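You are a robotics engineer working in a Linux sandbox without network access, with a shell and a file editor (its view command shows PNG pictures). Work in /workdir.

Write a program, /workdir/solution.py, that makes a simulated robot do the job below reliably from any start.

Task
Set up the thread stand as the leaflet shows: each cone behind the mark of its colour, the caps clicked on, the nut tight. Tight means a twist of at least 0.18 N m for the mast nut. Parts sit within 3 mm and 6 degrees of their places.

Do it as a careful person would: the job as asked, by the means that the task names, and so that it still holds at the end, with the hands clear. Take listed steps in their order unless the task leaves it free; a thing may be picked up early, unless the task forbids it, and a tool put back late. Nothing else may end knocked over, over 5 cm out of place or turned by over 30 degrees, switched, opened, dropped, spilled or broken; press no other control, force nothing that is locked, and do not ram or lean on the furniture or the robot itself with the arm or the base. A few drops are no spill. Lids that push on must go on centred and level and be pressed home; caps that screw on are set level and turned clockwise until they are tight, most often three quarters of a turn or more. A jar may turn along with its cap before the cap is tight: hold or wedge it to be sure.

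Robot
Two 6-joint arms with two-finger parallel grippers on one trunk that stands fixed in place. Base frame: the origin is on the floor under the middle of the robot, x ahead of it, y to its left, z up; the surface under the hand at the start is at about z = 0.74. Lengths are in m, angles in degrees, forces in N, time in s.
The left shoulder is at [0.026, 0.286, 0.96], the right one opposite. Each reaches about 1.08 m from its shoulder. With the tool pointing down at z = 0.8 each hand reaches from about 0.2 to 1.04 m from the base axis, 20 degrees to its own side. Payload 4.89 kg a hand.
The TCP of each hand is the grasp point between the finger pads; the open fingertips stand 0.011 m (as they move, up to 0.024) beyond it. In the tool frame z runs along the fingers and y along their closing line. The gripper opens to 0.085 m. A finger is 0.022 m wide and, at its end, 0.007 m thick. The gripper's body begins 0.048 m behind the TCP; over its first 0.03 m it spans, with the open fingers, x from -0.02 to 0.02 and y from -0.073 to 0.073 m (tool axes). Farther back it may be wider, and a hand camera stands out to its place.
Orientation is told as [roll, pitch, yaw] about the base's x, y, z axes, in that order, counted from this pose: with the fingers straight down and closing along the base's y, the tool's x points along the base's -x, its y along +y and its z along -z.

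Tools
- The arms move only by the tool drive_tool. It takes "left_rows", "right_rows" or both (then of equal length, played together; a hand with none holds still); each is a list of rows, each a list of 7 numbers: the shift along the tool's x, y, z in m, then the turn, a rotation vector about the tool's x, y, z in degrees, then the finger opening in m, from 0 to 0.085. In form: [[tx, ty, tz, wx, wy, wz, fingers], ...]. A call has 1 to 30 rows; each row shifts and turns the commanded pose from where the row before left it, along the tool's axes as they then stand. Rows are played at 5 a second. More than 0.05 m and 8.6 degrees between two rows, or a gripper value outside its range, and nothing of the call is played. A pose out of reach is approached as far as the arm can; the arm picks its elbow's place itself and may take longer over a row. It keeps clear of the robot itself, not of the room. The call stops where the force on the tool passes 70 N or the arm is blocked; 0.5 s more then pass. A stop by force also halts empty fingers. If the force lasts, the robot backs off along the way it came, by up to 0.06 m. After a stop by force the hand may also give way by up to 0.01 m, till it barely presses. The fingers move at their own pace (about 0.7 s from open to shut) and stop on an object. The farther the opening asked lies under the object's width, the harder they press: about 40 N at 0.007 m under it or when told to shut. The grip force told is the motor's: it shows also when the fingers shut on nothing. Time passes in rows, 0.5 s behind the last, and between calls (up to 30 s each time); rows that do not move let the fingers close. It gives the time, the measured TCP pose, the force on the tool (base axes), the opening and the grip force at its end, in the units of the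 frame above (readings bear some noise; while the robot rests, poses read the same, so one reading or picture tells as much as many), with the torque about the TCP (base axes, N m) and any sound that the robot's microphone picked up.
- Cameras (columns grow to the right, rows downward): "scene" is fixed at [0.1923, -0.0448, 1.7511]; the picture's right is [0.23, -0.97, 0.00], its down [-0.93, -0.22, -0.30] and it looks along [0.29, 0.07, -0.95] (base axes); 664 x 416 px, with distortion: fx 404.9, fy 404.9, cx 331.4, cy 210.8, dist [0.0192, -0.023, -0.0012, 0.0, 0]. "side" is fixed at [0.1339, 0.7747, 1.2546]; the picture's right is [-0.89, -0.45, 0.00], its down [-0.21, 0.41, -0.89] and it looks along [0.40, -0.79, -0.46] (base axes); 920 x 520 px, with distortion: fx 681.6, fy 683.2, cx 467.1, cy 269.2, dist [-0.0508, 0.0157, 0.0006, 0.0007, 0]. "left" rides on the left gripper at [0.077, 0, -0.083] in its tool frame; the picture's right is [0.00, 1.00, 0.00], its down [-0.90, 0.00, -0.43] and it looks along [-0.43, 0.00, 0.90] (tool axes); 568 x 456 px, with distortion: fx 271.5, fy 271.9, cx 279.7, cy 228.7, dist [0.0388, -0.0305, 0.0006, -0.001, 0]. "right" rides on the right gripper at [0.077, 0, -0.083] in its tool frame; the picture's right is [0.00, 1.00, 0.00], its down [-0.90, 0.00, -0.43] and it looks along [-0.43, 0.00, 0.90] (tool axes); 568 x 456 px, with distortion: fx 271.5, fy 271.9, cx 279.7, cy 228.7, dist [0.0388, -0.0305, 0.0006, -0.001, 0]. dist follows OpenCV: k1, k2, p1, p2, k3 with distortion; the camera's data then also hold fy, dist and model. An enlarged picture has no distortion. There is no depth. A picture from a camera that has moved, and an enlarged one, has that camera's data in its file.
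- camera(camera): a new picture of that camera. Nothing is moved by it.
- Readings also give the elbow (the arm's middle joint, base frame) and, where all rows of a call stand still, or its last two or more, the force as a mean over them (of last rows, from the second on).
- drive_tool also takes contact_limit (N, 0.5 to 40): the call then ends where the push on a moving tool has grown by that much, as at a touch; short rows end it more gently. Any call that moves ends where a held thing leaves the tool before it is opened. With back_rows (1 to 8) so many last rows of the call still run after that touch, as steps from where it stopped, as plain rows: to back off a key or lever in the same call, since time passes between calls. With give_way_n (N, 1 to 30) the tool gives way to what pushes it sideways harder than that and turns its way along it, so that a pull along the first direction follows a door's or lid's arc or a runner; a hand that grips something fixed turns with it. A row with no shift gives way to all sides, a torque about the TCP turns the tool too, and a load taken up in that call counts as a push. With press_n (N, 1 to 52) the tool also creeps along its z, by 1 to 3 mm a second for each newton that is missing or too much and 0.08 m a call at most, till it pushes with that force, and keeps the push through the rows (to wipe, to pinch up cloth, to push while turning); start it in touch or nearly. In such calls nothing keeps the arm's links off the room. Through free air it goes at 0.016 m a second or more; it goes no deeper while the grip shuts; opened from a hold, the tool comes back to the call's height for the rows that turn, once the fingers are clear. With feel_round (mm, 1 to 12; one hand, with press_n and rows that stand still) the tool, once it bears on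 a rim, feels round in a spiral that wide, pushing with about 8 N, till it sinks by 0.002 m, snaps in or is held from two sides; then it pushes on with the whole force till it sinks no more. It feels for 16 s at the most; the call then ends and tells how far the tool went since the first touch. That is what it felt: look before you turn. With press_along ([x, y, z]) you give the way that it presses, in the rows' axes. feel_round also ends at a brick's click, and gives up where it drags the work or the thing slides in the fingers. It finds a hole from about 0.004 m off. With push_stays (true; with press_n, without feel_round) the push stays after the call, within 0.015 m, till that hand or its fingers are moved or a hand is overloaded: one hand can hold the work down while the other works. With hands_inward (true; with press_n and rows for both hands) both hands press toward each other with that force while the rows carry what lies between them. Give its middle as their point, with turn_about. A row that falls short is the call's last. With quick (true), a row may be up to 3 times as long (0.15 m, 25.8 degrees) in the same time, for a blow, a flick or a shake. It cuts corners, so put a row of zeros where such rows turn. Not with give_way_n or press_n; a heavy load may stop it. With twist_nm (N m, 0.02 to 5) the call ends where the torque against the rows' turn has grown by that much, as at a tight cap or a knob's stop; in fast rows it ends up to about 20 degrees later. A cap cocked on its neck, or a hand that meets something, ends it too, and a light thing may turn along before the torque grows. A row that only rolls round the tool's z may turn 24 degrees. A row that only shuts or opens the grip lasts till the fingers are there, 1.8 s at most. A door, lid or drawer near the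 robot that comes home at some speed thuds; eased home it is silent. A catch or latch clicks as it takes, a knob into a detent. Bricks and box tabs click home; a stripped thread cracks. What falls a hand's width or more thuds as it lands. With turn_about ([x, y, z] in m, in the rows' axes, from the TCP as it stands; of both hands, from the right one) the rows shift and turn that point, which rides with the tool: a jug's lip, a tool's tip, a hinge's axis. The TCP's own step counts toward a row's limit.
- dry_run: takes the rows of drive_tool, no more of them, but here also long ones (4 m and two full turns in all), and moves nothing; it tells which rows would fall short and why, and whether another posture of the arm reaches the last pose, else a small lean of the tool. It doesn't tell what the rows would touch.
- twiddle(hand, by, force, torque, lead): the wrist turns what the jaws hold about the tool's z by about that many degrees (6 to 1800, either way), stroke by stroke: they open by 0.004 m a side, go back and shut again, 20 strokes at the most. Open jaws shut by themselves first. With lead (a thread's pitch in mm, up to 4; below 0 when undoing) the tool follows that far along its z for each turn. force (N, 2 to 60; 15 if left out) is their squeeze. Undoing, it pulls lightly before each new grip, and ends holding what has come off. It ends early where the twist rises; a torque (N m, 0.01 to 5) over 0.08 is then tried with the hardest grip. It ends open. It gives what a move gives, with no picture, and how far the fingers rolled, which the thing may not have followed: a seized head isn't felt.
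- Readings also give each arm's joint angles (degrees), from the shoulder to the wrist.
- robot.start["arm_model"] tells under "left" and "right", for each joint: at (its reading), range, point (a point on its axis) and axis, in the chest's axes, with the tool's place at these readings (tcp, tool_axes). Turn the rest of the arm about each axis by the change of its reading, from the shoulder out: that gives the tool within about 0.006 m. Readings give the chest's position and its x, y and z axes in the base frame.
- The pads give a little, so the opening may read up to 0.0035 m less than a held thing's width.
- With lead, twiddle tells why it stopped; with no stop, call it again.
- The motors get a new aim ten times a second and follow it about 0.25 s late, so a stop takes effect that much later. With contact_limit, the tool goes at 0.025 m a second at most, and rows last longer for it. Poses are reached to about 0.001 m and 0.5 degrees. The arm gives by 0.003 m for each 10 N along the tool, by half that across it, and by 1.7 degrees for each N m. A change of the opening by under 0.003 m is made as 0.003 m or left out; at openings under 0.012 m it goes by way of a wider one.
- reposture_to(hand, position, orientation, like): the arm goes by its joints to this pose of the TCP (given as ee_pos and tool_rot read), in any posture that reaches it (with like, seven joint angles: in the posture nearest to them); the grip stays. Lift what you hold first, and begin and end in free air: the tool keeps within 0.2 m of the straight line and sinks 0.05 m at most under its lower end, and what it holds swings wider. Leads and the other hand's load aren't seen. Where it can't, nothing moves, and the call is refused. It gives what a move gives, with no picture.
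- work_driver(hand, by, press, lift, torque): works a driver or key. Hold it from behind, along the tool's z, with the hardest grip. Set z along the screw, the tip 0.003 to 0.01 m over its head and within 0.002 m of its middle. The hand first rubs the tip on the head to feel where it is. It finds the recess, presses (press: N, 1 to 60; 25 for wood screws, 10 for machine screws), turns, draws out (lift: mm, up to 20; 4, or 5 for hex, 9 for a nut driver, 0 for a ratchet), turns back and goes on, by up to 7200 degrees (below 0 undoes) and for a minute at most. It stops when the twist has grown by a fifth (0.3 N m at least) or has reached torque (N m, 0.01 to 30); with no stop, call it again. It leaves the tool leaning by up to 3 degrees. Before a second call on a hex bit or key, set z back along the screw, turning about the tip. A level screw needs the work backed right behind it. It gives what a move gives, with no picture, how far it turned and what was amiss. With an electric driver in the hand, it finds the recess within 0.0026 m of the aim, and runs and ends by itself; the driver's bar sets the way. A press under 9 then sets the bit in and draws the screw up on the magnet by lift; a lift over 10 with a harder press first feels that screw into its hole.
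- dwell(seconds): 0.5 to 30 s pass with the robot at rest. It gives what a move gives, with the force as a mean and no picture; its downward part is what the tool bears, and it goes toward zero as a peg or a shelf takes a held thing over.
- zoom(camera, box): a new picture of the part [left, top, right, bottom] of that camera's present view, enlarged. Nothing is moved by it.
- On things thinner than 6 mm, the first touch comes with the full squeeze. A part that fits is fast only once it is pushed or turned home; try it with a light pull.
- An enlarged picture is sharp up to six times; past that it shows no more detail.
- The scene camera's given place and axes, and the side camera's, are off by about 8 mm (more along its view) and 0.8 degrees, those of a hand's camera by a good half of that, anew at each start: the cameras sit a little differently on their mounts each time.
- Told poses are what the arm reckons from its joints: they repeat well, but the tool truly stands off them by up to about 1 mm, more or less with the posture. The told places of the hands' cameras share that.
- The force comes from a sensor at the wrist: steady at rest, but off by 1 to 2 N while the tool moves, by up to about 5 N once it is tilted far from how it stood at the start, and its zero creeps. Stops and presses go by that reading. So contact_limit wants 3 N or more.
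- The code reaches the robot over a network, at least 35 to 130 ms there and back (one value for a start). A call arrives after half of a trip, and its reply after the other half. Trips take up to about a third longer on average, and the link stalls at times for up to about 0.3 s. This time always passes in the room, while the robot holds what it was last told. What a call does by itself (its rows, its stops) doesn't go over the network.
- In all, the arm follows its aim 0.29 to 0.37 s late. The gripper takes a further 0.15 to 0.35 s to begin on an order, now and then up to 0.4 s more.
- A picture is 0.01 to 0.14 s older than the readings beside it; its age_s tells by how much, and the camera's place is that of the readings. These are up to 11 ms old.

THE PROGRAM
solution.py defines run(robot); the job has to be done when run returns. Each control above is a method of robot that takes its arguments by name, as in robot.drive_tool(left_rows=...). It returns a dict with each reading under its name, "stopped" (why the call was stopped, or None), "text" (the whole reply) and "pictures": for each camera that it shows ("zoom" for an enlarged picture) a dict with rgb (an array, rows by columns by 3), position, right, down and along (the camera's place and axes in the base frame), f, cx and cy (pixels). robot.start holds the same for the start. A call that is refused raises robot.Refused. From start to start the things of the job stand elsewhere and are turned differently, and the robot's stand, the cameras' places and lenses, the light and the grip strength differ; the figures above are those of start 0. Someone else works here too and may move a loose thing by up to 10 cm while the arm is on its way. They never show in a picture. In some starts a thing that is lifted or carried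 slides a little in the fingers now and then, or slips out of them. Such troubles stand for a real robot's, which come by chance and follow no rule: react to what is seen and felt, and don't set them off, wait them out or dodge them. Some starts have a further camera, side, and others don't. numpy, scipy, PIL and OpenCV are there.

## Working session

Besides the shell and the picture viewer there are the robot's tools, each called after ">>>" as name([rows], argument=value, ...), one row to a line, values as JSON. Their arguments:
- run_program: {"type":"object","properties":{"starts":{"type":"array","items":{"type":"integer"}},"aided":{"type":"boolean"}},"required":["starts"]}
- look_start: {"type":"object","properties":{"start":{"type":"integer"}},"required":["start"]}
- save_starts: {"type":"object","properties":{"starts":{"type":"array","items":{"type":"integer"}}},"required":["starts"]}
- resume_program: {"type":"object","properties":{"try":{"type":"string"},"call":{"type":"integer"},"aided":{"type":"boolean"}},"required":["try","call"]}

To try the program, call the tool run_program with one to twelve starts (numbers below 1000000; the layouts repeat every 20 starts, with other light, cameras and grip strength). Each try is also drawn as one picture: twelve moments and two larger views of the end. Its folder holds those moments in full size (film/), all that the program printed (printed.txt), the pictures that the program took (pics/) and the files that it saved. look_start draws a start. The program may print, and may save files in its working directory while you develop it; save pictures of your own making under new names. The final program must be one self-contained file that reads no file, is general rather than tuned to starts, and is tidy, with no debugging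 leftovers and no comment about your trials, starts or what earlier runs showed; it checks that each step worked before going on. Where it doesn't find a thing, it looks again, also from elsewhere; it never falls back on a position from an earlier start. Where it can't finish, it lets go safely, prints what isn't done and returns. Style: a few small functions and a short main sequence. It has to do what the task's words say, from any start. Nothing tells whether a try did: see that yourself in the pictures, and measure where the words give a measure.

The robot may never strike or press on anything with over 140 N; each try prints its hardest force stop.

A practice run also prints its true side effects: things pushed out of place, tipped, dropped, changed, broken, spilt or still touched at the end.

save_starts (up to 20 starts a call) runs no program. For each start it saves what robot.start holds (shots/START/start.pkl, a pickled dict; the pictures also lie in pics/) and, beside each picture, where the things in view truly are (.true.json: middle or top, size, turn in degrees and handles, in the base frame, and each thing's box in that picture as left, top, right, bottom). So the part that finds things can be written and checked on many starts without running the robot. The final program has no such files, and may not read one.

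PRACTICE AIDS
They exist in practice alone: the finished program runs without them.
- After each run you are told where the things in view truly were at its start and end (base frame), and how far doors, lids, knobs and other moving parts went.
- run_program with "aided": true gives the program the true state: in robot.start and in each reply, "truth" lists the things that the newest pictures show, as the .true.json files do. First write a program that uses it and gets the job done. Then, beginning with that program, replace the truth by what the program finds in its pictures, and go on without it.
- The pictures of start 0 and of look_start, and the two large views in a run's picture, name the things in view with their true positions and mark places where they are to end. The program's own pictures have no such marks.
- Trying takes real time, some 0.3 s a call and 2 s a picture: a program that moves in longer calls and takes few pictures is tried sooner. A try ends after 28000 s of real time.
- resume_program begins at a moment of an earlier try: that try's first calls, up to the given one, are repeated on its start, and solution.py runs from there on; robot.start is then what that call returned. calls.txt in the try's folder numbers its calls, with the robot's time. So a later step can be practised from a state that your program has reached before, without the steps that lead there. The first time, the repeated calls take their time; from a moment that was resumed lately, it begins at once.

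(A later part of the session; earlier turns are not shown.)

```bash
cd /workdir && cat dev/f_job.py
```

```text
# ---------------------------------------------------------------- taking parts up and putting them down

Grip = namedtuple("Grip", "yaw lean opening")
MARGIN = 6 * MM
LEANS, LEAN_RANGE = (0, 20, -20, 55, -40), (-42, 57)


def hang(kind):
    """How far the underside of a part that is held the usual way lies below the TCP."""
    return kind.tips * MM + fingertip(kind.width * MM)


def upright(pose):
    return tilt(pose) < 8


def upright_lean(held):
    """The hand's lean at which the held part is upright."""
    return np.degrees(np.arctan2(held[0, 2], -held[2, 2]))


def awkward(kind, held):
    """Whether a part that is held so needs a new grip before it can be fitted."""
    return abs(upright_lean(held)) > 15 or held[2, 3] < hang(kind) - 6 * MM


def standable(held):
    """Whether the wrist can turn the held part upright, or near enough for it to settle."""
    return LEAN_RANGE[0] - 22 < upright_lean(held) < LEAN_RANGE[1] + 22


def resting_lean(kind, held):
    """The hand's lean at which the held part would rest on the table: upright if it may be, else on its side."""
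    lean = upright_lean(held)
    return lean if standable(held) else min(wrap(lean + np.array([-1, 1]) * kind.lying), key=lambda lean: abs(lean - np.mean(LEAN_RANGE)))


def grip_yaws(kind, pose, liked=0):
    """The hand's yaws at which the jaws close squarely on the part."""
    if kind.period:
        yaws = heading(pose, int(abs(pose[2, 1]) < 0.7)) + np.array([-90, 90])
    elif 8 < tilt(pose) < 172:
        yaws = heading(pose, 2) + np.array([0, 180])
    else:
        yaws = liked + np.arange(0, 360, 15)
    return [yaw for yaw in wrap(yaws) if abs(yaw) < MOST_YAW]


def tool_on(kind, pose, yaw, lean):
    """The tool's pose that grips the part, with the fingertips clear of the table and of the part's own flange."""
    tip = fingertip(kind.width * MM)
    pad, floor = (kind.tips + 5, pose[2, 3] + kind.tips * MM) if upright(pose) else (kind.waist, lowest(kind, pose) + 2 * MM)
    tool = tool_pose(carry(pose, UP * pad * MM), yaw, lean) @ frame([4 * MM * np.sign(lean), 0, 5 * MM - tip])
    return raised(tool, max(floor - carry(tool, [[-0.011, 0, tip], [0.011, 0, tip]])[:, 2].min(), 0))


def drawn_back(kind, pose, tool):
    """The tool drawn back along the fingers until the part lies in full view before them."""
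    return tool @ frame(UP * (carry(inv(tool) @ pose, corners(kind.solids))[:, 2].min() - 0.04))


def choose_grip(arm, bench, part, kind, pose):
    """The grip within reach that has the most room and needs the fewest further grips."""
    options = []
    for yaw, lean in itertools.product(grip_yaws(kind, pose, yaw_of(arm.pose)), LEANS[:3] if upright(pose) else LEANS):
        tool = tool_on(kind, pose, yaw, lean)
        held, near = inv(tool) @ pose, drawn_back(kind, pose, tool)
        width = kind.width * MM if upright(pose) else np.ptp(carry(held, corners(kind.solids))[:, 1])
        grip = Grip(yaw, lean, round(width + 2 * MARGIN, 3))
        passes, rest = int(awkward(kind, held)) + int(not standable(held)), resting_lean(kind, held)
        cost = bench.crowding([np.vstack([arm.bulk(tool, grip.opening), arm.bulk(near, grip.opening)])], part)[0]
        cost += 130 * passes + 3 * abs(rest - np.clip(rest, *LEAN_RANGE)) + 0.3 * abs(lean) + 0.1 * abs(yaw)
        options.append((cost, grip, near, tool))
    for cost, grip, near, tool in sorted(options, key=lambda option: option[0]):
        if cost < 900 and arm.reaches(*route(arm, bench, near), tool):
            return grip
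    raise Setback(f"the {arm.name} hand can't get at the {kind.name}")


def route(arm, bench, goal):
    """The way up over everything, across before the leaflet with the fingers down, and down to the goal."""
    plumb = [tool_pose(pose[:3, 3], yaw_of(pose)) for pose in (arm.pose, goal)]
    height = max(bench.top() + 0.02 + max(map(arm.hang, (arm.pose, *plumb, goal))), 0.93)
    start, *across, end = (raised(pose, max(height - pose[2, 3], 0)) for pose in (arm.pose, *plumb, goal))
    fronts = [shifted(pose, -bench.leaflet[:3, 0] * max(carry(inv(bench.leaflet), pose[:3, 3])[0], 0)) for pose in across]
    return [*map(arm.pulled_in, (start, *(fronts if apart(start, end) > 0.08 else []), end)), goal]


def travel(arm, bench, goal):
    arm.move(*route(arm, bench, arm.pulled_in(goal)))


def candidates(bench, kind):
    return [part for part in bench.loose if part.kind is kind or part.kind is RACK and kind in (FOOT, ROD)]


def stances(bench, view, part):
    """How a part may stand or lie, given the find: the mast's parts stand in the rack."""
    if part.kind is RACK:
        return [part.pose @ frame([side * RACK_HOLE * MM, 0, RACK_FLOOR * MM]) for side in (-1, 1)]
    strays = [pose for likely in bench.strays(view) for _, pose in likely]
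    return [part.pose] + [pose for pose in strays if apart(hub(part.kind, pose), centre(part)) < 0.025]


def measure(arm, bench, part, kind, guesses, doubt):
    """The part's pose from an enlarged picture."""
    view = arm.zoom(np.vstack([carry(pose, corners(kind.solids)) for pose in guesses]))
    others, lean = ([(RACK.solids, part.pose)], 0.3) if part.kind is RACK else ([], 0.1)

    def fitted(pose):
        if upright(pose):
            return fit(view, kind, pose, (doubt, doubt, 0.7, lean, lean, doubt if kind.period else 0.01), others)
        for slack in (doubt, 1.5):
            pose, share = fit(view, kind, pose, (slack, slack, 1, slack / 2, slack / 2, slack), pivot=frame(hub(kind, pose)[:3, 3]))
        return pose, share - 0.03

    pose, share = max(map(fitted, guesses), key=lambda found: found[1])
    if share < 0.5:
        bench.forget(part)
        raise Setback(f"no {kind.name} where it seemed to be")
    return pose


def centred(kind, held):
    """A part's pose in the tool frame once the jaws have centred it and lined it up with them."""
    spin = 90 if kind.period and abs(held[1, 0]) > 0.7 else 0
    return frame(held[:3, 3] * (1, 0, 1), (0, -upright_lean(held), 0)) @ DOWN @ frame(turn=UP * spin)


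def inspect(arm, bench, part, kind):
    """Looks down on the part and gives it with its pose as they are now."""
    arm.opening = WIDE_OPEN
    travel(arm, bench, tool_pose([*centre(part)[:2, 3], max(0.93, bench.top() + 0.05)], min(grip_yaws(kind, part.pose), key=abs)))
    view = arm.look()
    bench.observe(view)
    seen = [other for other in bench.loose if other.kind is part.kind and apart(centre(other), centre(part)) < 0.03]
    if not seen:
        raise Setback(f"the {kind.name} has been moved")
    part = max(seen, key=lambda other: other.score - other.doubt)
    return part, measure(arm, bench, part, kind, stances(bench, view, part), 5)


def pick(arm, bench, part, kind):
    """Looks at the part from above, then from near, grips it and lifts it."""
    part, pose = inspect(arm, bench, part, kind)
    yaw, lean, arm.opening = choose_grip(arm, bench, part, kind, pose)
    arm.move(*route(arm, bench, drawn_back(kind, pose, tool_on(kind, pose, yaw, lean))))
    pose = measure(arm, bench, part, kind, [pose], 2)
    tool = tool_on(kind, pose, yaw + min(wrap(np.array(grip_yaws(kind, pose, yaw)) - yaw, 180), key=abs), lean)
    arm.move(drawn_back(kind, pose, tool) @ frame(UP * 0.01))
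    if arm.feel_to(tool, 5):
        raise Setback(f"the fingers met something on the way to the {kind.name}")
    opening = arm.opening
    arm.fingers((kind.width - kind.squeeze) * MM)
    if not (kind.width - min(kind.squeeze - 1.5, 10)) * MM < arm.gap < opening - 1.5 * MARGIN:
        arm.fingers(opening)
        raise Setback(f"the fingers missed the {kind.name}")
    if part.kind is not RACK:
        bench.forget(part)
    arm.kind, arm.held = kind, centred(kind, inv(arm.pose) @ pose)


def sight_held(arm):
    """Measures how the part sits in the fingers; it may have slid."""
    kind, guess = arm.kind, arm.pose @ arm.held
    view = arm.zoom(carry(guess, np.clip(corners(kind.solids), -0.065, (0.065, 0.065, 1))))
    squash = np.diag([1, (arm.gap / MM + 0.5) / CUSHION.width if kind is CUSHION else 1, 1, 1])
    pads, best = arm.pose @ frame(UP * (fingertip(arm.gap) - 8 * MM)), 0
    for spread in ((0.5, 0.3, 0.6, 0.3, 0.6, 0.3), (2, 0.3, 3, 0.5, 4, 0.3), (4, 0.5, 6, 1, 10, 0.3)):
        pose, share = fit(view, kind, guess @ squash, spread, pivot=pads)
        if share > best + 0.08:
            arm.held, best = inv(arm.pose) @ pose @ inv(squash), share


def let_go(arm, bench):
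    width, arm.kind, arm.held = max(arm.kind.width * MM, arm.gap), None, None
    arm.fingers(width + 2 * MARGIN)
    arm.rise(max(bench.top(), arm.pose[2, 3] - 0.01) + 0.06)


def landing(arm, place, yaw):
    """The tool's pose that stands the held part on the place, or lays it there if the wrist can't turn it upright."""
    tool = tool_pose(place, yaw, np.clip(resting_lean(arm.kind, arm.held), *LEAN_RANGE))
    part, tips = tool @ arm.held, carry(tool, [[x, 0, fingertip(arm.gap)] for x in (-0.011, 0.011)])
    return shifted(tool, place - [*hub(arm.kind, part)[:2, 3], min(lowest(arm.kind, part), *tips[:, 2])])


def put_down(arm, bench, users):
    """Sets the held part down on a free place that the arms `users` reach."""
    options = list(itertools.product(bench.free_places(users), (-105, -90, -75, 75, 90, 105)))
    tools = [landing(arm, *option) for option in options]
    costs = bench.crowding([np.vstack([arm.bulk(tool, WIDE_OPEN), carry(tool @ arm.held, skin(arm.kind.solids))]) for tool in tools])
    for i in np.argsort(costs + 2 * np.arange(len(costs))):
        if arm.reaches(*route(arm, bench, tools[i])):
            break
    else:
        raise Setback(f"there is no place for the {arm.kind.name}")
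    arm.rise(arm.pose[2, 3] + 0.03)
    arm.move(*route(arm, bench, raised(tools[i], 0.05)))
    sight_held(arm)
    tool = landing(arm, *options[i])
    arm.move(raised(tool, 0.025))
    arm.feel_to(raised(tool, -0.007), 4)
    if arm.pose[2, 3] > tool[2, 3] + 0.006:
        bench.places = bench.places[np.linalg.norm(bench.places - options[i][0], axis=1) > 0.05]
        raise Setback(f"something lies under the {arm.kind.name}")
    bench.loose.append(Part(arm.kind, settled(arm.kind, arm.pose @ arm.held, bench.table), 1, 1))
    let_go(arm, bench)


def settled(kind, pose, floor):
    """How a part comes to rest that is let go on the table."""
    return frame([*pose[:2, 3], floor], UP * heading(pose)) if tilt(pose) < 30 else stood(kind, pose, floor)


# ---------------------------------------------------------------- fitting parts

# seat: the part's place in the stand's frame; mate: what it goes onto or into; entry: how far above the seat the two
# first meet.
Step = namedtuple("Step", "number kind seat mate entry")
NUT_LEAD, NUT_TWIST, STROKE_YAW, MAST_PLAY = 1 * MM, 0.25, 112, 9


def steps(colours):
    """The leaflet's steps in their order."""
    layers = [([CUSHION] * 4, 14), ([HOLDER] * 4, 23), ([CONES[colour] for colour in colours], 23), ([CAP] * 4, 109)]
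    on_pins = [(kind, x, z, PIN_END, PIN_TOP) for kinds, z in layers for kind, x in zip(kinds, PIN_X)]
    mast = [(FOOT, 0, 14, SOCKET, SOCKET_TOP), (ROD, 0, 94, FOOT_HEAD, 116), (BAR, 0, 188, SPIGOT, 197), (NUT, 0, 199, STUD, 210)]
    return [Step(number, kind, frame(MM * np.array([x, PIN_Y, z])), mate, (mate_top - z) * MM)
            for number, (kind, x, z, mate, mate_top) in enumerate(on_pins + mast)]


def tool_for(arm, seat, yaw):
    """The tool's pose that puts the held part upright on the seat."""
    spin = heading(seat) + 180 * round(wrap(yaw - heading(seat)) / 180) if arm.kind.period else yaw
    return frame(seat[:3, 3], UP * spin) @ inv(arm.held)


def free_way(arm, step):
    """How far down its mate the part can be led before the pin would reach the palm."""
    return min(step.entry, arm.held[2, 3] + PALM - 0.004)


def fitting_yaw(arm, bench, step):
    """The hand's yaw with the most room on the stand, with the camera outward if it may be."""
    end = raised(bench.stand @ step.seat, step.entry - free_way(arm, step))
    inward = wrap(heading(bench.stand) + (180 if step.seat[0, 3] > 0 else 0))
    yaws = np.array(grip_yaws(arm.kind, end, inward))
    hand = gripper_skin(arm.kind.width * MM + 2 * MARGIN)
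    costs = bench.crowding([carry(tool_for(arm, end, yaw), hand[np.hypot(*hand[:, :2].T) > 0.014]) for yaw in yaws])
    return yaws[np.argmin(costs + 0.1 * np.abs(yaws - inward))]


def sight_mate(arm, bench, step, yaw):
    """Brings the held part beside its mate and measures the stand, the part and the mate's top."""
    seat = bench.stand @ step.seat
    beside = raised(tool_for(arm, seat, yaw), bench.top() + 0.015 - seat[2, 3]) @ frame([-0.035, 0, 0])
    travel(arm, bench, shifted(beside, -0.075 * bench.stand[:3, 1] * (arm.kind is BAR)))
    if not bench.sight_stand(arm.look(), bench.stand):
        find_stand(arm, bench)
        raise Setback("the stand had been moved")
    sight_held(arm)
    if awkward(arm.kind, arm.held):
        raise Setback(f"the {arm.kind.name} has turned in the fingers")
    top = raised(bench.stand @ step.seat, step.entry)
    view = arm.zoom(carry(top, corners([Box(30, 30, -25, 15)])))
    fixed = step.mate in (PIN_END, SOCKET)
    spread = (0.7, 0.7, 0.4, 0.05, 0.05, 0.05) if fixed else (1.5, 1.5, 0.7, 0.7, 0.7, 2)
    measured, share = fit(view, step.mate, top, spread, (bench.on_stand() if fixed else []) + arm.load())
    return measured if share > 0.5 else top


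def enter(arm, bench, step):
    """Leads the held part onto its mate, and gives the tool's height at which it is home."""
    yaw = fitting_yaw(arm, bench, step)
    top = sight_mate(arm, bench, step, yaw)
    over, way = tool_for(arm, top, yaw), free_way(arm, step)
    arm.move(raised(over, arm.pose[2, 3] - over[2, 3]), raised(over, 0.016))
    arm.move(shifted(arm.pose, top[:3, 3] + UP * 0.004 - carry(arm.pose, arm.held[:3, 3])))
    touch, least = (4, 0.0025) if arm.kind is NUT else (12, min(0.4 * step.entry, 0.01))
    missed_before, bench.fitter = bench.fitter, arm
    arm.lower(arm.pose[2, 3] - over[2, 3] + way, touch)
    if missed_before and over[2, 3] - arm.pose[2, 3] < least:
        arm.press(9, feel_round=4)
        arm.lower(arm.pose[2, 3] - over[2, 3] + way, touch)
    if over[2, 3] - arm.pose[2, 3] < least:
        raise Setback(f"the {arm.kind.name} missed the {step.mate.name}")
    return over[2, 3] - step.entry


def click_on(arm):
    """Presses the cap until it is heard to snap on, and tells whether it did."""
    for rows in (6, 15, 30):
        if not arm.clicked:
            arm.press(52, rows)
    return arm.clicked


def push_home(arm, home):
    for force in (15, 30, 50):
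        arm.press(force)
        if arm.pose[2, 3] < home + 0.001:
            return
    raise Setback(f"the {arm.kind.name} does not go home")


def steady_bar(helper, bar):
    """Straddles one end of the guide bar, leaning outward, so that it stays parallel to the base."""
    yaw = min(grip_yaws(BAR, bar), key=lambda yaw: helper.side * yaw)
    fork = tool_pose(carry(bar, [0, 0, 0.005]), yaw) @ frame([0.12, 0, 0], (0, -50, 0)) @ frame([0, 0, -0.01])
    helper.opening = 0.06
    helper.move(raised(fork @ frame([0, 0, -0.06]), 0.06), fork @ frame([0, 0, -0.04]), fork)
    helper.fingers(BAR.width * MM + 0.002)


def tighten(arm, slack):
    """Turns the gripped nut in small steps and tells whether the twist rose for good; `slack` is the reading without load."""
    twists = []
    for _ in range(26):
        arm.roll(8)
        twists.append(arm.twist() - slack)
        if twists[-1] > 1.5 * NUT_TWIST or min(twists[-2:]) > NUT_TWIST and len(twists) > 1:
            return True
    return np.median(twists[-6:]) > 0.85 * NUT_TWIST


def run_down(arm, bench, grip):
    """Turns the nut stroke by stroke until it is snug, then tight."""
    snug = False
    for _ in range(24):
        arm.fingers(NUT.width * MM + 1.5 * MARGIN)
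        arm.roll(yaw_of(arm.pose) - STROKE_YAW)
        arm.move(tool_pose(grip, STROKE_YAW))
        slack = arm.twist()
        arm.fingers(0)
        if arm.gap < NUT.width * MM - 0.003:
            bench.fitter = None
            raise Setback("the nut is not on the stud")
        if snug and tighten(arm, slack):
            return
        snug = arm.roll(yaw_of(arm.pose) + STROKE_YAW, NUT_LEAD, twist_nm=0.1)
    raise Setback("the nut does not get tight")


def screw_down(arm, helper, bench, step):
    """Screws the nut on while the other hand steadies the bar."""
    grip = carry(bench.stand @ step.seat, UP * hang(NUT))
    arm.move(tool_pose(grip + UP * 0.04, yaw_of(arm.pose)))
    try:
        steady_bar(helper, turned(bench.stand @ bench.fitted[step.number - 1][1], UP * MAST_PLAY / 4))
        run_down(arm, bench, grip)
    finally:
        arm.fingers(NUT.width * MM + 2 * MARGIN)
        helper.fingers(0.06)
        helper.move(helper.pose @ frame([0, 0, -0.05]))
        park(helper)
        arm.rise(grip[2] + 0.05)


def seated(arm, bench, step):
    """Whether the part is seen in its place, from the hand's side or else from another."""
    seat = bench.stand @ step.seat
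    for swing in (0, 40, -80):
        if swing:
            arm.move(tool_pose(arm.pose[:3, 3], yaw_of(arm.pose) - swing * np.sign(yaw_of(arm.pose))))
        view = arm.zoom(carry(seat, corners(step.kind.solids)))
        pose, share = fit(view, step.kind, seat, (1.5, 1.5, 2, 1, 1, 1.5 if step.kind.period else 0.01), bench.on_stand())
        if share > 0.5 and np.linalg.norm(pose[:3, 3] - seat[:3, 3]) < 0.0035 and np.linalg.norm(turn_of(inv(seat) @ pose)) < 6:
            return True
    return False


# ---------------------------------------------------------------- the job

def partner(arms, arm):
    return arms[arm is arms[0]]


def over_seat(bench, step):
    return tool_pose(carry(bench.stand @ step.seat, UP * (step.entry + hang(step.kind) + 0.01)))


def take(arms, bench, step):
    """The arm best placed for it takes up the likeliest part; tumbled parts go first."""
    def effort(part, arm):
        to_part, to_seat = (arm.overreach(tool)[0] for tool in (tool_pose(centre(part)[:3, 3] + UP * 0.1), over_seat(bench, step)))
        tries = sum(other is arm and apart(place, centre(part)) < 0.03 for other, place in bench.tries)
        way = 0.02 * (apart(part.pose, bench.stand @ step.seat) - arm.side * part.pose[1, 3])
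        return (30 * max(to_part, 0) + 0.5 * (to_seat > 0) + max(to_part, to_seat, -0.1) + way
                + 0.3 * (tries + (part.kind is RACK)) + 0.2 * upright(part.pose) - part.score)

    if not candidates(bench, step.kind):
        raise Setback(f"no {step.kind.name} was found")
    part, arm = min(itertools.product(candidates(bench, step.kind), arms), key=lambda pair: effort(*pair))
    bench.tries.append((arm, centre(part)))
    park(partner(arms, arm))
    pick(arm, bench, part, step.kind)
    return arm


def fetch(arms, bench, step):
    """The arm that holds the step's part ready; by way of the table it is stood up, or passed to the other hand."""
    for _ in range(6):
        arm = next((arm for arm in arms if arm.kind), None) or take(arms, bench, step)
        mine, other = (hand.overreach(over_seat(bench, step))[0] for hand in (arm, partner(arms, arm)))
        if mine > max(other, 0):
            put_down(arm, bench, arms)
        elif awkward(arm.kind, arm.held):
            put_down(arm, bench, [arm])
        else:
            return arm
    raise Setback(f"no good grip on the {step.kind.name} was had")


def install(arm, bench, step):
    """Puts the held part on its mate, presses it home where it is a push fit, and lets go."""
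    arm.clicked = False
    home = enter(arm, bench, step)
    if step.kind is CAP and not click_on(arm):
        bench.doubtful.append("a cap was not heard to click")
    if step.kind in (FOOT, ROD, BAR):
        push_home(arm, home)
    let_go(arm, bench)


def confirm(arms, bench, step):
    """Counts the step as done, unless its part is not in its place but lies about."""
    in_place = seated(bench.fitter, bench, step)
    bench.fitted[step.number:] = [(step.kind, step.seat)]
    if not in_place:
        search(arms, bench, step.kind)
        needed = sum(later.kind is step.kind for later in steps(bench.colours)[step.number + 1:])
        if sum(part.kind is step.kind and part.score > 0.65 for part in bench.loose) > needed:
            bench.fitted, bench.fitter = bench.fitted[:-1], None
            raise Setback(f"the {step.kind.name} is not in its place")
        bench.doubtful.append(f"a {step.kind.name} was not seen to sit right")


def assemble(arms, bench, step, attempt):
    """One step of the leaflet, or what is left of it after a setback."""
    holding = any(arm.kind for arm in arms)
    if attempt == 0:
        bench.begin_step()
    elif not holding and not bench.fitter:
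        search(arms, bench, step.kind)
    if holding or not bench.fitter:
        install(fetch(arms, bench, step), bench, step)
    if step.kind is NUT:
        screw_down(bench.fitter, partner(arms, bench.fitter), bench, step)
    confirm(arms, bench, step)


def persist(arms, bench, action, *arguments):
    """Repeats the action after setbacks, with the hands drawn up first."""
    for attempt in range(14):
        try:
            for arm in arms if attempt else []:
                arm.rise(bench.top() + 0.025 + arm.hang(arm.pose))
            return action(arms, bench, *arguments, attempt)
        except (Setback, arms[0].robot.Refused) as setback:
            print("Setback:", setback)
    raise Setback("too many setbacks")


def withdraw(arms, bench, attempt):
    for arm in arms:
        if arm.kind:
            put_down(arm, bench, [arm])
        park(arm)


def run(robot):
    arms, bench = [Arm(robot, "left", 1), Arm(robot, "right", -1)], Bench()
    with contextlib.suppress(Setback):
        persist(arms, bench, get_bearings)
        for step in steps(bench.colours):
            persist(arms, bench, assemble, step)
    with contextlib.suppress(Setback):
        persist(arms, bench, withdraw)
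    undone = [f"{step.kind.name} not fitted" for step in steps(bench.colours or THREAD_COLOURS)[len(bench.fitted):]]
    print("; ".join(undone + bench.doubtful) or "The thread stand is set up.")
```

```bash
cd /workdir && cat dev/z_debug.py dev/e10.py dev/build.sh dev/exp.sh dev/off2.py dev/dr.sh dev/lg.sh dev/sum.sh tmp/ed.py; ls runs | tail; ls runs/025_start33 | head -30; nproc; free -g
```

```text
# ======================= DEV ONLY =======================
import pickle, time, traceback, os
from PIL import Image
np.set_printoptions(precision=2, suppress=True, linewidth=200)
_LOG = open("log.txt", "w"); _N = [0]; _CAL = [bool(RESUME)]; _T0 = time.time()
def log(*a):
    print(f"[{_N[0]}|{time.time()-_T0:.0f}s]", *a, file=_LOG, flush=True)
def pp(p): return f"({p[0,3]*1000:.1f},{p[1,3]*1000:.1f},{p[2,3]*1000:.1f}|{np.round(turn_of(p),1)})"
class _Robot:
    def __init__(s, r): s._r = r; s.start = r.start; s.Refused = r.Refused; s.truth = r.start.get("truth")
    def __getattr__(s, name):
        f = getattr(s._r, name)
        def call(**kw):
            _N[0] += 1
            r = f(**kw)
            if r.get("truth"): s.truth = r["truth"]
            if name == "dry_run":
                if "fall short" in r["text"]: log("dry", r["text"][:150])
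            elif name not in ("camera", "zoom"):
                h = kw.get("hand") or ("left" if "left_rows" in kw else "right")
                rows = kw.get(h + "_rows", [])
                opt = {k: v for k, v in kw.items() if not k.endswith("rows")}
                extra = [l for l in r["text"].split("\n") if not l.startswith(("left_", "right_", "chest", "time", "left joints", "right joints"))]
                log("  ", name[:5], h[0], len(rows), opt or "", "t", r.get("time"), r.get(h + "_ee_pos"), r.get(h + "_tool_rot"), "F", r.get(h + "_force"),
                    "gap", r.get(h + "_finger_gap"), r.get(h + "_grip_force"), "Tq", r.get(h + "_ft_torque"), "STOP" if r["stopped"] else "", " / ".join(e for e in extra if e.strip() and not e.startswith("Played"))[:400])
            return r
        return call
_fit = fit; _QUIET = [False]; _BEST = {}
def fit(view, kind, guess, spread, *a, **k):
    views = [view]; pose, share = _fit(view, kind, guess, spread, *a, **k)
    others = k.get("others", a[0] if a else ())
    if kind is OPEN_PADS or (kind is STAND and not _CAL[0]): return pose, share
    if _QUIET[0]:
        log("   hyp %.2f tilt %.0f head %.0f" % (share, tilt(pose), heading(pose, 2)))
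        if share <= _BEST.get(_N[0], 0): return pose, share
        _BEST[_N[0]] = share
    log("fit", kind.name, "share", round(float(share), 2), pp(pose), "d", pp(inv(guess) @ pose))
    v = views[-1]; im = v.rgb.copy()
    try:
        for u in v.project(carry(pose, visible_edges(v, kind, pose, others)[:, :3])):
            cv2.circle(im, tuple(int(x * 16) for x in u), 14, (255, 0, 255), -1, cv2.LINE_AA, 4)
        tag = f"f{_N[0]:03d}{kind.name.split()[-1][:3]}"
        Image.fromarray(im).save(tag + ".jpg", quality=85)
        if KEEP:
            for v in views:
                for key in ("clear", "tones", "colours"): v.__dict__.pop(key, None)
            pickle.dump(([dict(v.__dict__, blockers=[([n for n, k in _ALL.items() if k.solids is b[0]] + [None])[0:1] + [b[1]] for b in v.blockers], gap=getattr(v, "gap", 0)) for v in views], kind.name, guess, spread, pose, share, [([n for n, k in _ALL.items() if k.solids is o[0]][0], o[1]) for o in others]), open(tag + ".pkl", "wb"))
    except Exception as e: log("drawfail", e)
    return pose, share
_move = Arm.move
def _m(self, *goals, **k):
    r = _move(self, *goals, **k)
    d, w = (self.pose[:3, 3] - goals[-1][:3, 3]) * 1000, turn_of(self.pose @ inv(goals[-1]))
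    if np.abs(d).max() > 0.6 or np.abs(w).max() > 0.3: log("      off goal", np.round(d, 1), np.round(w, 1))
    return r
Arm.move = _m
_view = Arm.view
def _v(self, *a):
    v = _view(self, *a); v.gap = self.gap; return v
Arm.view = _v
def _trace(name):
    f = globals()[name]
    def g(*a, **k):
        log(">", name, *[getattr(x, "name", None) or getattr(getattr(x, "kind", None), "name", "") for x in a])
        try: return f(*a, **k)
        except Setback as e:
            if not getattr(e, "seen", 0): log("SETBACK", e)
            e.seen = 1; raise
    globals()[name] = g
_ALL = {k.name: k for k in [*LOOSE_KINDS, FOOT, ROD, STAND]}
def _dump(arms, bench):
    return dict(arms=[{k: (v.name if k == "kind" and v else v) for k, v in a.__dict__.items() if k not in ("robot", "reply", "lens")} | dict(lens=dict(a.lens.__dict__, blockers=[])) for a in arms],
                bench=dict(bench.__dict__, stray=None, fitter=None, tries=[], loose=[(p.kind.name, *p[1:]) for p in bench.loose], fitted=[(k.name, s) for k, s in bench.fitted]), n=_N[0])
def _restore(robot, S):
    arms = []
    for d in S["arms"]:
        a = Arm.__new__(Arm); a.__dict__.update(d); a.robot = robot; a.lens = View.__new__(View); a.lens.__dict__.update(d['lens']); a.kind = _ALL.get(a.kind); arms.append(a)
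    b = Bench(); b.__dict__.update(S["bench"]); b.loose = [Part(_ALL[p[0]], *p[1:]) for p in b.loose]; b.fitted = [(_ALL[k], s) for k, s in b.fitted]
    _N[0] = S["n"]
    return arms, b
_assemble = assemble
def assemble(arms, bench, step, attempt):
    k = step.number; _CAL[0] = True
    if k >= STOP_AT: raise KeyboardInterrupt
    pickle.dump(_dump(arms, bench), open(f"state{k:02d}{'_%d' % attempt if attempt else ''}.pkl", "wb"))
    log("==== STEP", k, step.kind.name, "try", attempt, "loose:", " ".join(f"{p.kind.name[:3]}{p.pose[0,3]*100:.0f},{p.pose[1,3]*100:.0f}{'' if upright(p.pose) else 'L'}" for p in bench.loose))
    return _assemble(arms, bench, step, attempt)
for _n in TRACE: _trace(_n)
_choose = choose_grip
def choose_grip(*a):
    t = time.time(); g = _choose(*a); log("grip", np.round(g, 3), "%.1fs" % (time.time() - t)); return g
_measure = measure
def measure(arm, bench, part, kind, guesses, doubt):
    _QUIET[0] = len(guesses) > 2
    try: p = _measure(arm, bench, part, kind, guesses, doubt)
    finally: _QUIET[0] = False
    log("measured", kind.name, len(guesses), "hub", np.round(hub(kind, p)[:3, 3] * 1000, 1), "tilt %.1f head %.1f" % (tilt(p), heading(p, 2)), _truth(arm.robot, hub(kind, p)))
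    return p
def _truth(robot, pose):
    if not robot.truth: return ""
    t = min((t for t in robot.truth if "centre" in t), key=lambda t: np.linalg.norm(np.array(t["centre"]) - pose[:3, 3]))
    return "TRUE " + str({k: v for k, v in t.items() if k not in ("box", "handles", "top")})
def _drop(arm, bench, rng):
    kind, here = arm.kind, arm.pose[:3, 3]
    xy = here[:2] + unit(bench.stand[:2, 3] - here[:2]) * rng.uniform(0, 0.03) + rng.normal(0, 0.015, 2)
    if kind in (FOOT, ROD): xy = here[:2] + unit(here[:2] - bench.stand[:2, 3]) * 0.09
    lean = rng.choice([-35, 15, 50]) * (0.2 if kind is BAR else 1)
    travel(arm, bench, tool_pose([*xy, bench.table + hang(kind) + rng.uniform(0.06, 0.14)], yaw_of(arm.pose), lean))
    log("DROP", kind.name, pp(arm.pose)); o = arm.opening
    arm.fingers(WIDE_OPEN); arm.kind = arm.held = None
    raise Setback(f"the {kind.name} was let fall")
import builtins
def print(*a, **k):
    if k: return builtins.print(*a, **k)
    log("PRINT", *a)
    if "Setback" not in str(a[0]): builtins.print(str(" ".join(map(str, a)))[:120])
_run = run
def run(robot):
    global get_bearings, steps, Arm, Bench
    robot = _Robot(robot)
    try:
        if RESUME:
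            arms, bench = _restore(robot, pickle.load(open(RESUME, "rb")))
            for step in steps(bench.colours)[len(bench.fitted):]: persist(arms, bench, assemble, step)
            withdraw(arms, bench, 0); print("The thread stand is set up.")
        else: _run(robot)
    except KeyboardInterrupt: pass
    except Exception: log(traceback.format_exc()); print(traceback.format_exc()[-120:])
    log("END")

def run(robot):
    robot = _Robot(robot)
    rng = np.random.default_rng(int(abs(robot.start["left_ee_pos"][0]) * 1e4) + SEED)
    try:
        arms, bench = [Arm(robot, "left", 1), Arm(robot, "right", -1)], Bench()
        persist(arms, bench, get_bearings); _CAL[0] = True
        S = steps(bench.colours)
        def drill(arms, bench, step, attempt):
            log("==== STEP", step.number, step.kind.name, "try", attempt, "loose:", " ".join(f"{p.kind.name[:3]}{p.pose[0,3]*100:.0f},{p.pose[1,3]*100:.0f}{'' if upright(p.pose) else 'L'}" for p in bench.loose))
            pickle.dump(_dump(arms, bench), open(f"state{step.number:02d}_{attempt}.pkl", "wb"))
            if attempt > 4: raise ValueError
            if attempt == 0: bench.begin_step(); dropped.clear()
            elif not any(a.kind for a in arms): search(arms, bench, step.kind)
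            arm = fetch(arms, bench, step)
            if not dropped: dropped.append(1); _drop(arm, bench, rng)
            arm.rise(0.93); sight_held(arm)
            log("RECOVERED", step.kind.name, "held", pp(arm.held), _truth(robot, hub(step.kind, arm.pose @ arm.held)))
            put_down(arm, bench, [arm])
        dropped = []
        for k in KINDS:
            try: persist(arms, bench, drill, S[k])
            except ValueError: log("GAVE UP", S[k].kind.name, traceback.format_exc()[-200:]); persist(arms, bench, withdraw)
        persist(arms, bench, withdraw)
    except Exception: log(traceback.format_exc()); builtins.print(traceback.format_exc()[-300:])
    log("END")
#!/bin/bash
# build.sh final | build.sh [STOP_AT [RESUME]]
cd /workdir
cat dev/a_geom.py dev/b_parts.py dev/c_vision.py dev/d_arm.py dev/e_bench.py dev/f_job.py > solution.py
if [ "$1" != final ]; then
 echo "STOP_AT=${1:-99}; RESUME='$2'; KEEP=${KEEP:-1}; TRACE=[n for n in 'pick enter calibrate seated screw_down put_down find_stand search take'.split() if n in globals()]" >> solution.py
 cat dev/z_debug.py >> solution.py
fi
python3 -c "import ast;ast.parse(open('solution.py').read())" && wc -l solution.py
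#!/bin/bash
# exp.sh file : dev build with another run()
cd /workdir; dev/build.sh 99 >/dev/null; cat $1 >> solution.py
exec(open('/workdir/dev/off.py').read())
import sys
def loadpic(d,n,h,err=np.eye(4),gap=0.085):
    P=json.load(open(f'{d}/pics/{n}_{h}.json')); P['rgb']=np.array(Image.open(f'{d}/pics/{n}_{h}.png').convert('RGB'))
    C=frame(P['position']);C[:3,:3]=Rotation.from_matrix(np.array([P[k] for k in ("right","down","along")]).T).as_matrix()
    M=frame([.077,0,-.083]);M[:3,:3]=Rotation.from_matrix(np.array([[0,1,0],[-.9029,0,-.4299],[-.4299,0,.9029]]).T).as_matrix()
    T=C@inv(M)
    return View(P,T,M[:3,3],err,[(gripper(gap),T)])
import sys,re
def bench_of(f):
    S=pickle.load(open(f,'rb')); b=Bench(); b.__dict__.update({k:v for k,v in S['bench'].items() if k not in('stray','fitter','tries')})
    b.loose=[Part(ALL[p[0]],*p[1:]) for p in b.loose]; b.fitted=[(ALL[k],s) for k,s in b.fitted]
    return b,{a['name']:a['mount_error'] for a in S['arms']},S['n']
#!/bin/bash
# dr.sh runprefix : drill summary
for d in /workdir/runs/$1*/; do echo "== $(basename $d)"; grep -E "STEP.*try 0|SETBACK|\] grip|RECOV|GAVE|Error|measured.* [2-9] hub|measured.* [0-9][0-9] hub" $d/log.txt | sed -E 's/^\[([0-9]+)\|[0-9]+s\]/\1/; s/==== STEP ([0-9]+ [a-z]+).*/\n \1:/; s/ try 0.*//; s/measured [a-z ]+ [0-9]+ hub .*\] tilt ([0-9.]+) head [-0-9.]+.*/t\1/; s/grip \[ *([-0-9.]+) +([-0-9.]+) .*/g(\1,\2)/; s/RECOVERED.*/OK/; s/SETBACK/!!/; s/^[0-9]+ (t|g|OK)/\1/' | tr '\n' ' ' | sed -E 's/ +([0-9]+) +([0-9]+ [a-z]+:)/\n\1 \2/g' | cut -c1-${W:-330}; echo; done
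#!/bin/bash
# lg.sh rundir [from-regex [n]]
f=$(ls -d /workdir/runs/$1*/ | head -1)log.txt
if [ -n "$2" ]; then grep -m1 -A${3:-60} -E "$2" $f; else cat $f; fi | grep -v '^ ' | sed 's/  */ /g; s/, /,/g' | cut -c1-${W:-230}
#!/bin/bash
# sum.sh runprefix : setbacks by step
for d in /workdir/runs/$1*/; do echo "== $(basename $d) $(grep -E '\] END' $d/log.txt | cut -d' ' -f1)"; awk '/==== STEP/{s=$4" "$5} /SETBACK|Traceback|Error/{m=$0; sub(/.*SETBACK /,"",m); k=s": "m; if(k==last){n++} else {if(last)print "  "c" "last (n>1?" x"n:""); last=k; n=1; c=$1}} END{if(last)print "  "c" "last (n>1?" x"n:"")}' $d/log.txt | cut -c1-150 | head -${N:-12}; done
def sub(path, old, new, count=1):
    path = '/workdir/dev/' + {'a':'a_geom','b':'b_parts','c':'c_vision','d':'d_arm','e':'e_bench','f':'f_job','z':'z_debug'}.get(path, path) + '.py'
    s = open(path).read()
    assert s.count(old) >= 1, (path, old)
    open(path, 'w').write(s.replace(old, new, count))
023_start53
023_start54
023_start55
023_start56
024_start0
024_start26
025_start0
025_start26
025_start33
025_start37
calls.txt
f051hol.jpg
f051hol.pkl
f054hol.jpg
f054hol.pkl
f090hol.jpg
f090hol.pkl
f093hol.jpg
f093hol.pkl
f098hol.jpg
f098hol.pkl
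f102hol.jpg
f102hol.pkl
f109con.jpg
f109con.pkl
f112con.jpg
f112con.pkl
f148con.jpg
f148con.pkl
f151con.jpg
f151con.pkl
f158con.jpg
f158con.pkl
f165con.jpg
f165con.pkl
f197con.jpg
f197con.pkl
f200con.jpg
f200con.pkl
f208con.jpg
2
               total        used        free      shared  buff/cache   available
Mem:               3           0           3           0           0           3
Swap:              0           0           0
```

```bash
cd /workdir && W=2000 dev/dr.sh 025; grep -n "can't get" runs/025_start33/log.txt | head; grep -B14 -m1 "can't get at the .* cone" runs/025_start33/log.txt | cut -c1-260; cat dev/off.py
```

```text
== 025_start0
48   4 holder: g(0.2,0.) t0.0 g(0.1,0.) OK
106 8 yellow: g(0.,0.) t95.6 g(-9.62,0.) t95.8 165 !! the left hand can't get at the yellow cone t95.7 197 !! the left hand can't get at the yellow cone t95.7 228 !! the left hand can't get at the yellow cone t95.8 260 !! the left hand can't get at the yellow cone 262 GAVE UP yellow cone ine 1509, in persist     if attempt > 4: raise ValueError ValueError
264 9 green: g(-0.2,0.) t95.9 g(-0.21,-40.) t0.1 g(-0.1,0.) OK
339 12 cap: g(-0.2,0.) t0.0 g(-75.1,0.) 389 !! the fingers met something on the way to the cap t0.0 g(-75.,0.) 426 !! the fingers met something on the way to the cap t0.0 g(0.,0.) OK 

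== 025_start26
48   4 holder: g(-14.9,0.) t0.0 g(59.7,0.) OK
106 8 yellow: g(0.,0.) t95.8 g(1.81,20.) t95.7 g(-105.39,-40.) t0.0 g(0.2,0.) OK
199 9 green: g(0.,0.) t0.1 g(0.,0.) OK
257 12 cap: g(-0.1,0.) 265 !! no cap where it seemed to be t0.0 g(0.1,0.) OK 

== 025_start33
48   4 holder: g(-29.7,0.) t0.0 g(30.1,0.) OK
106 8 yellow: g(-0.3,0.) t95.5 g(1.33,0.) t96.0 165 !! the left hand can't get at the yellow cone t95.5 g(83.11,-40.) t0.1 g(0.,0.) OK
233 9 green: g(0.,0.) t95.0 g(-31.91,0.) 293 !! the green cone has been moved t95.8 g(87.14,-20.) t0.1 g(0.1,0.) OK
360 12 cap: g(0.1,0.) t99.6 g(40.95,0.) 412 !! the fingers missed the cap t0.1 g(0.,0.) OK 

== 025_start37
48   4 holder: g(-0.2,0.) t95.2 90 !! the left hand can't get at the holder t96.8 122 !! the right hand can't get at the holder t0.0 g(-60.,0.) 157 !! no holder where it seemed to be t0.0 g(-60.,0.) OK
204 8 yellow: g(-0.1,0.) t95.3 g(-34.72,20.) t95.5 g(-104.11,-40.) t0.1 g(0.1,0.) OK
299 9 green: g(-0.1,0.) t95.8 g(-14.21,0.) t95.9 361 !! the left hand can't get at the green cone t95.9 394 !! the right hand can't get at the green cone t95.9 g(82.31,-20.) t0.1 g(0.1,0.) OK
461 12 cap: g(0.2,0.) t0.0 g(0.,0.) OK 

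251:[165|251s] SETBACK the left hand can't get at the yellow cone
252:[165|251s] PRINT Setback: the left hand can't get at the yellow cone
[165|250s] fit yellow cone share 0.87 (540.9,24.4,767.0|[ 79.1  70.1 -71.3]) d (-0.0,0.0,0.0|[ 0. -0.  0.])
[165|250s]    hyp 0.87 tilt 96 head -97
[165|250s]    hyp 0.87 tilt 96 head -97
[165|250s]    hyp 0.54 tilt 112 head -100
[165|250s]    hyp 0.57 tilt 113 head -101
[165|250s]    hyp 0.67 tilt 76 head -95
[165|251s]    hyp 0.65 tilt 76 head -94
[165|251s]    hyp 0.66 tilt 73 head 76
[165|251s]    hyp 0.66 tilt 73 head 75
[165|251s]    hyp 0.64 tilt 99 head 72
[165|251s]    hyp 0.58 tilt 98 head 72
[165|251s]    hyp 0.61 tilt 108 head 72
[165|251s]    hyp 0.62 tilt 108 head 72
[165|251s] measured yellow cone 7 hub [535.7 -17.5 762.5] tilt 96.0 head -97.0 TRUE {'name': 'thread cone', 'centre': [0.535, -0.017, 0.763], 'size': [0.053, 0.053, 0.085], 'yaw': 18.0, 'tilt': 96, 'foot_top_z': [0.727, 0.798]}
[165|251s] SETBACK the left hand can't get at the yellow cone
import glob,json,pickle,time,os
exec(''.join(open(f'/workdir/dev/{f}.py').read() for f in('a_geom','b_parts','c_vision','d_arm','e_bench','f_job')))
from PIL import Image
np.set_printoptions(precision=2,suppress=True,linewidth=200)
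ALL={k.name:k for k in [*LOOSE_KINDS,FOOT,ROD,STAND,OPEN_PADS,PIN_END,SOCKET,FOOT_HEAD,SPIGOT,STUD]}
def pp(p): return f"({p[0,3]*1000:.1f},{p[1,3]*1000:.1f},{p[2,3]*1000:.1f}|{np.round(turn_of(p),1)})"
def truth(i):
    T={}
    for f in glob.glob(f'/workdir/shots/{i%20}/pics/*.true.json'):
        for t in json.load(open(f))['things']: T[(t['name'],tuple(t['centre']))]=t
    return list(T.values())
def load(f,h,err=np.eye(4)):
    P,L=pickle.load(open(f,'rb'))
    T=frame(L[h+'_ee_pos']);T[:3,:3]=Rotation.from_euler('xyz',L[h+'_tool_rot'],degrees=True).as_matrix()@np.diag([-1.,1,-1])
    return View(P,T,np.array([.077,0,-.083]),err,[(gripper(L[h+'_finger_gap']),T)])
def loadfit(f):
    "views, kind, guess, spread, pose, share"
    D,k,*rest=pickle.load(open(f,'rb'));V=[]
    for d in D:
        v=View.__new__(View);v.__dict__.update(d);v.tool=d['blockers'][0][1];v.blockers=[(gripper(d['gap']),v.tool)]+[(ALL[n].solids,q) for n,q in d['blockers'][1:]];V.append(v)
    oth=[(ALL[n].solids,q) for n,q in rest[4]] if len(rest)>4 else []
    return (V[-1],ALL.get(k),*rest[:4],oth)
def draw(v,kind,pose,im=None,col=(255,0,255),others=()):
    im=v.rgb.copy() if im is None else im
    E=visible_edges(v,kind,pose,others)
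    for u in v.project(carry(pose,E[:,:3])): cv2.circle(im,tuple(int(a*16) for a in u),12,col,-1,cv2.LINE_AA,4)
    return im
```

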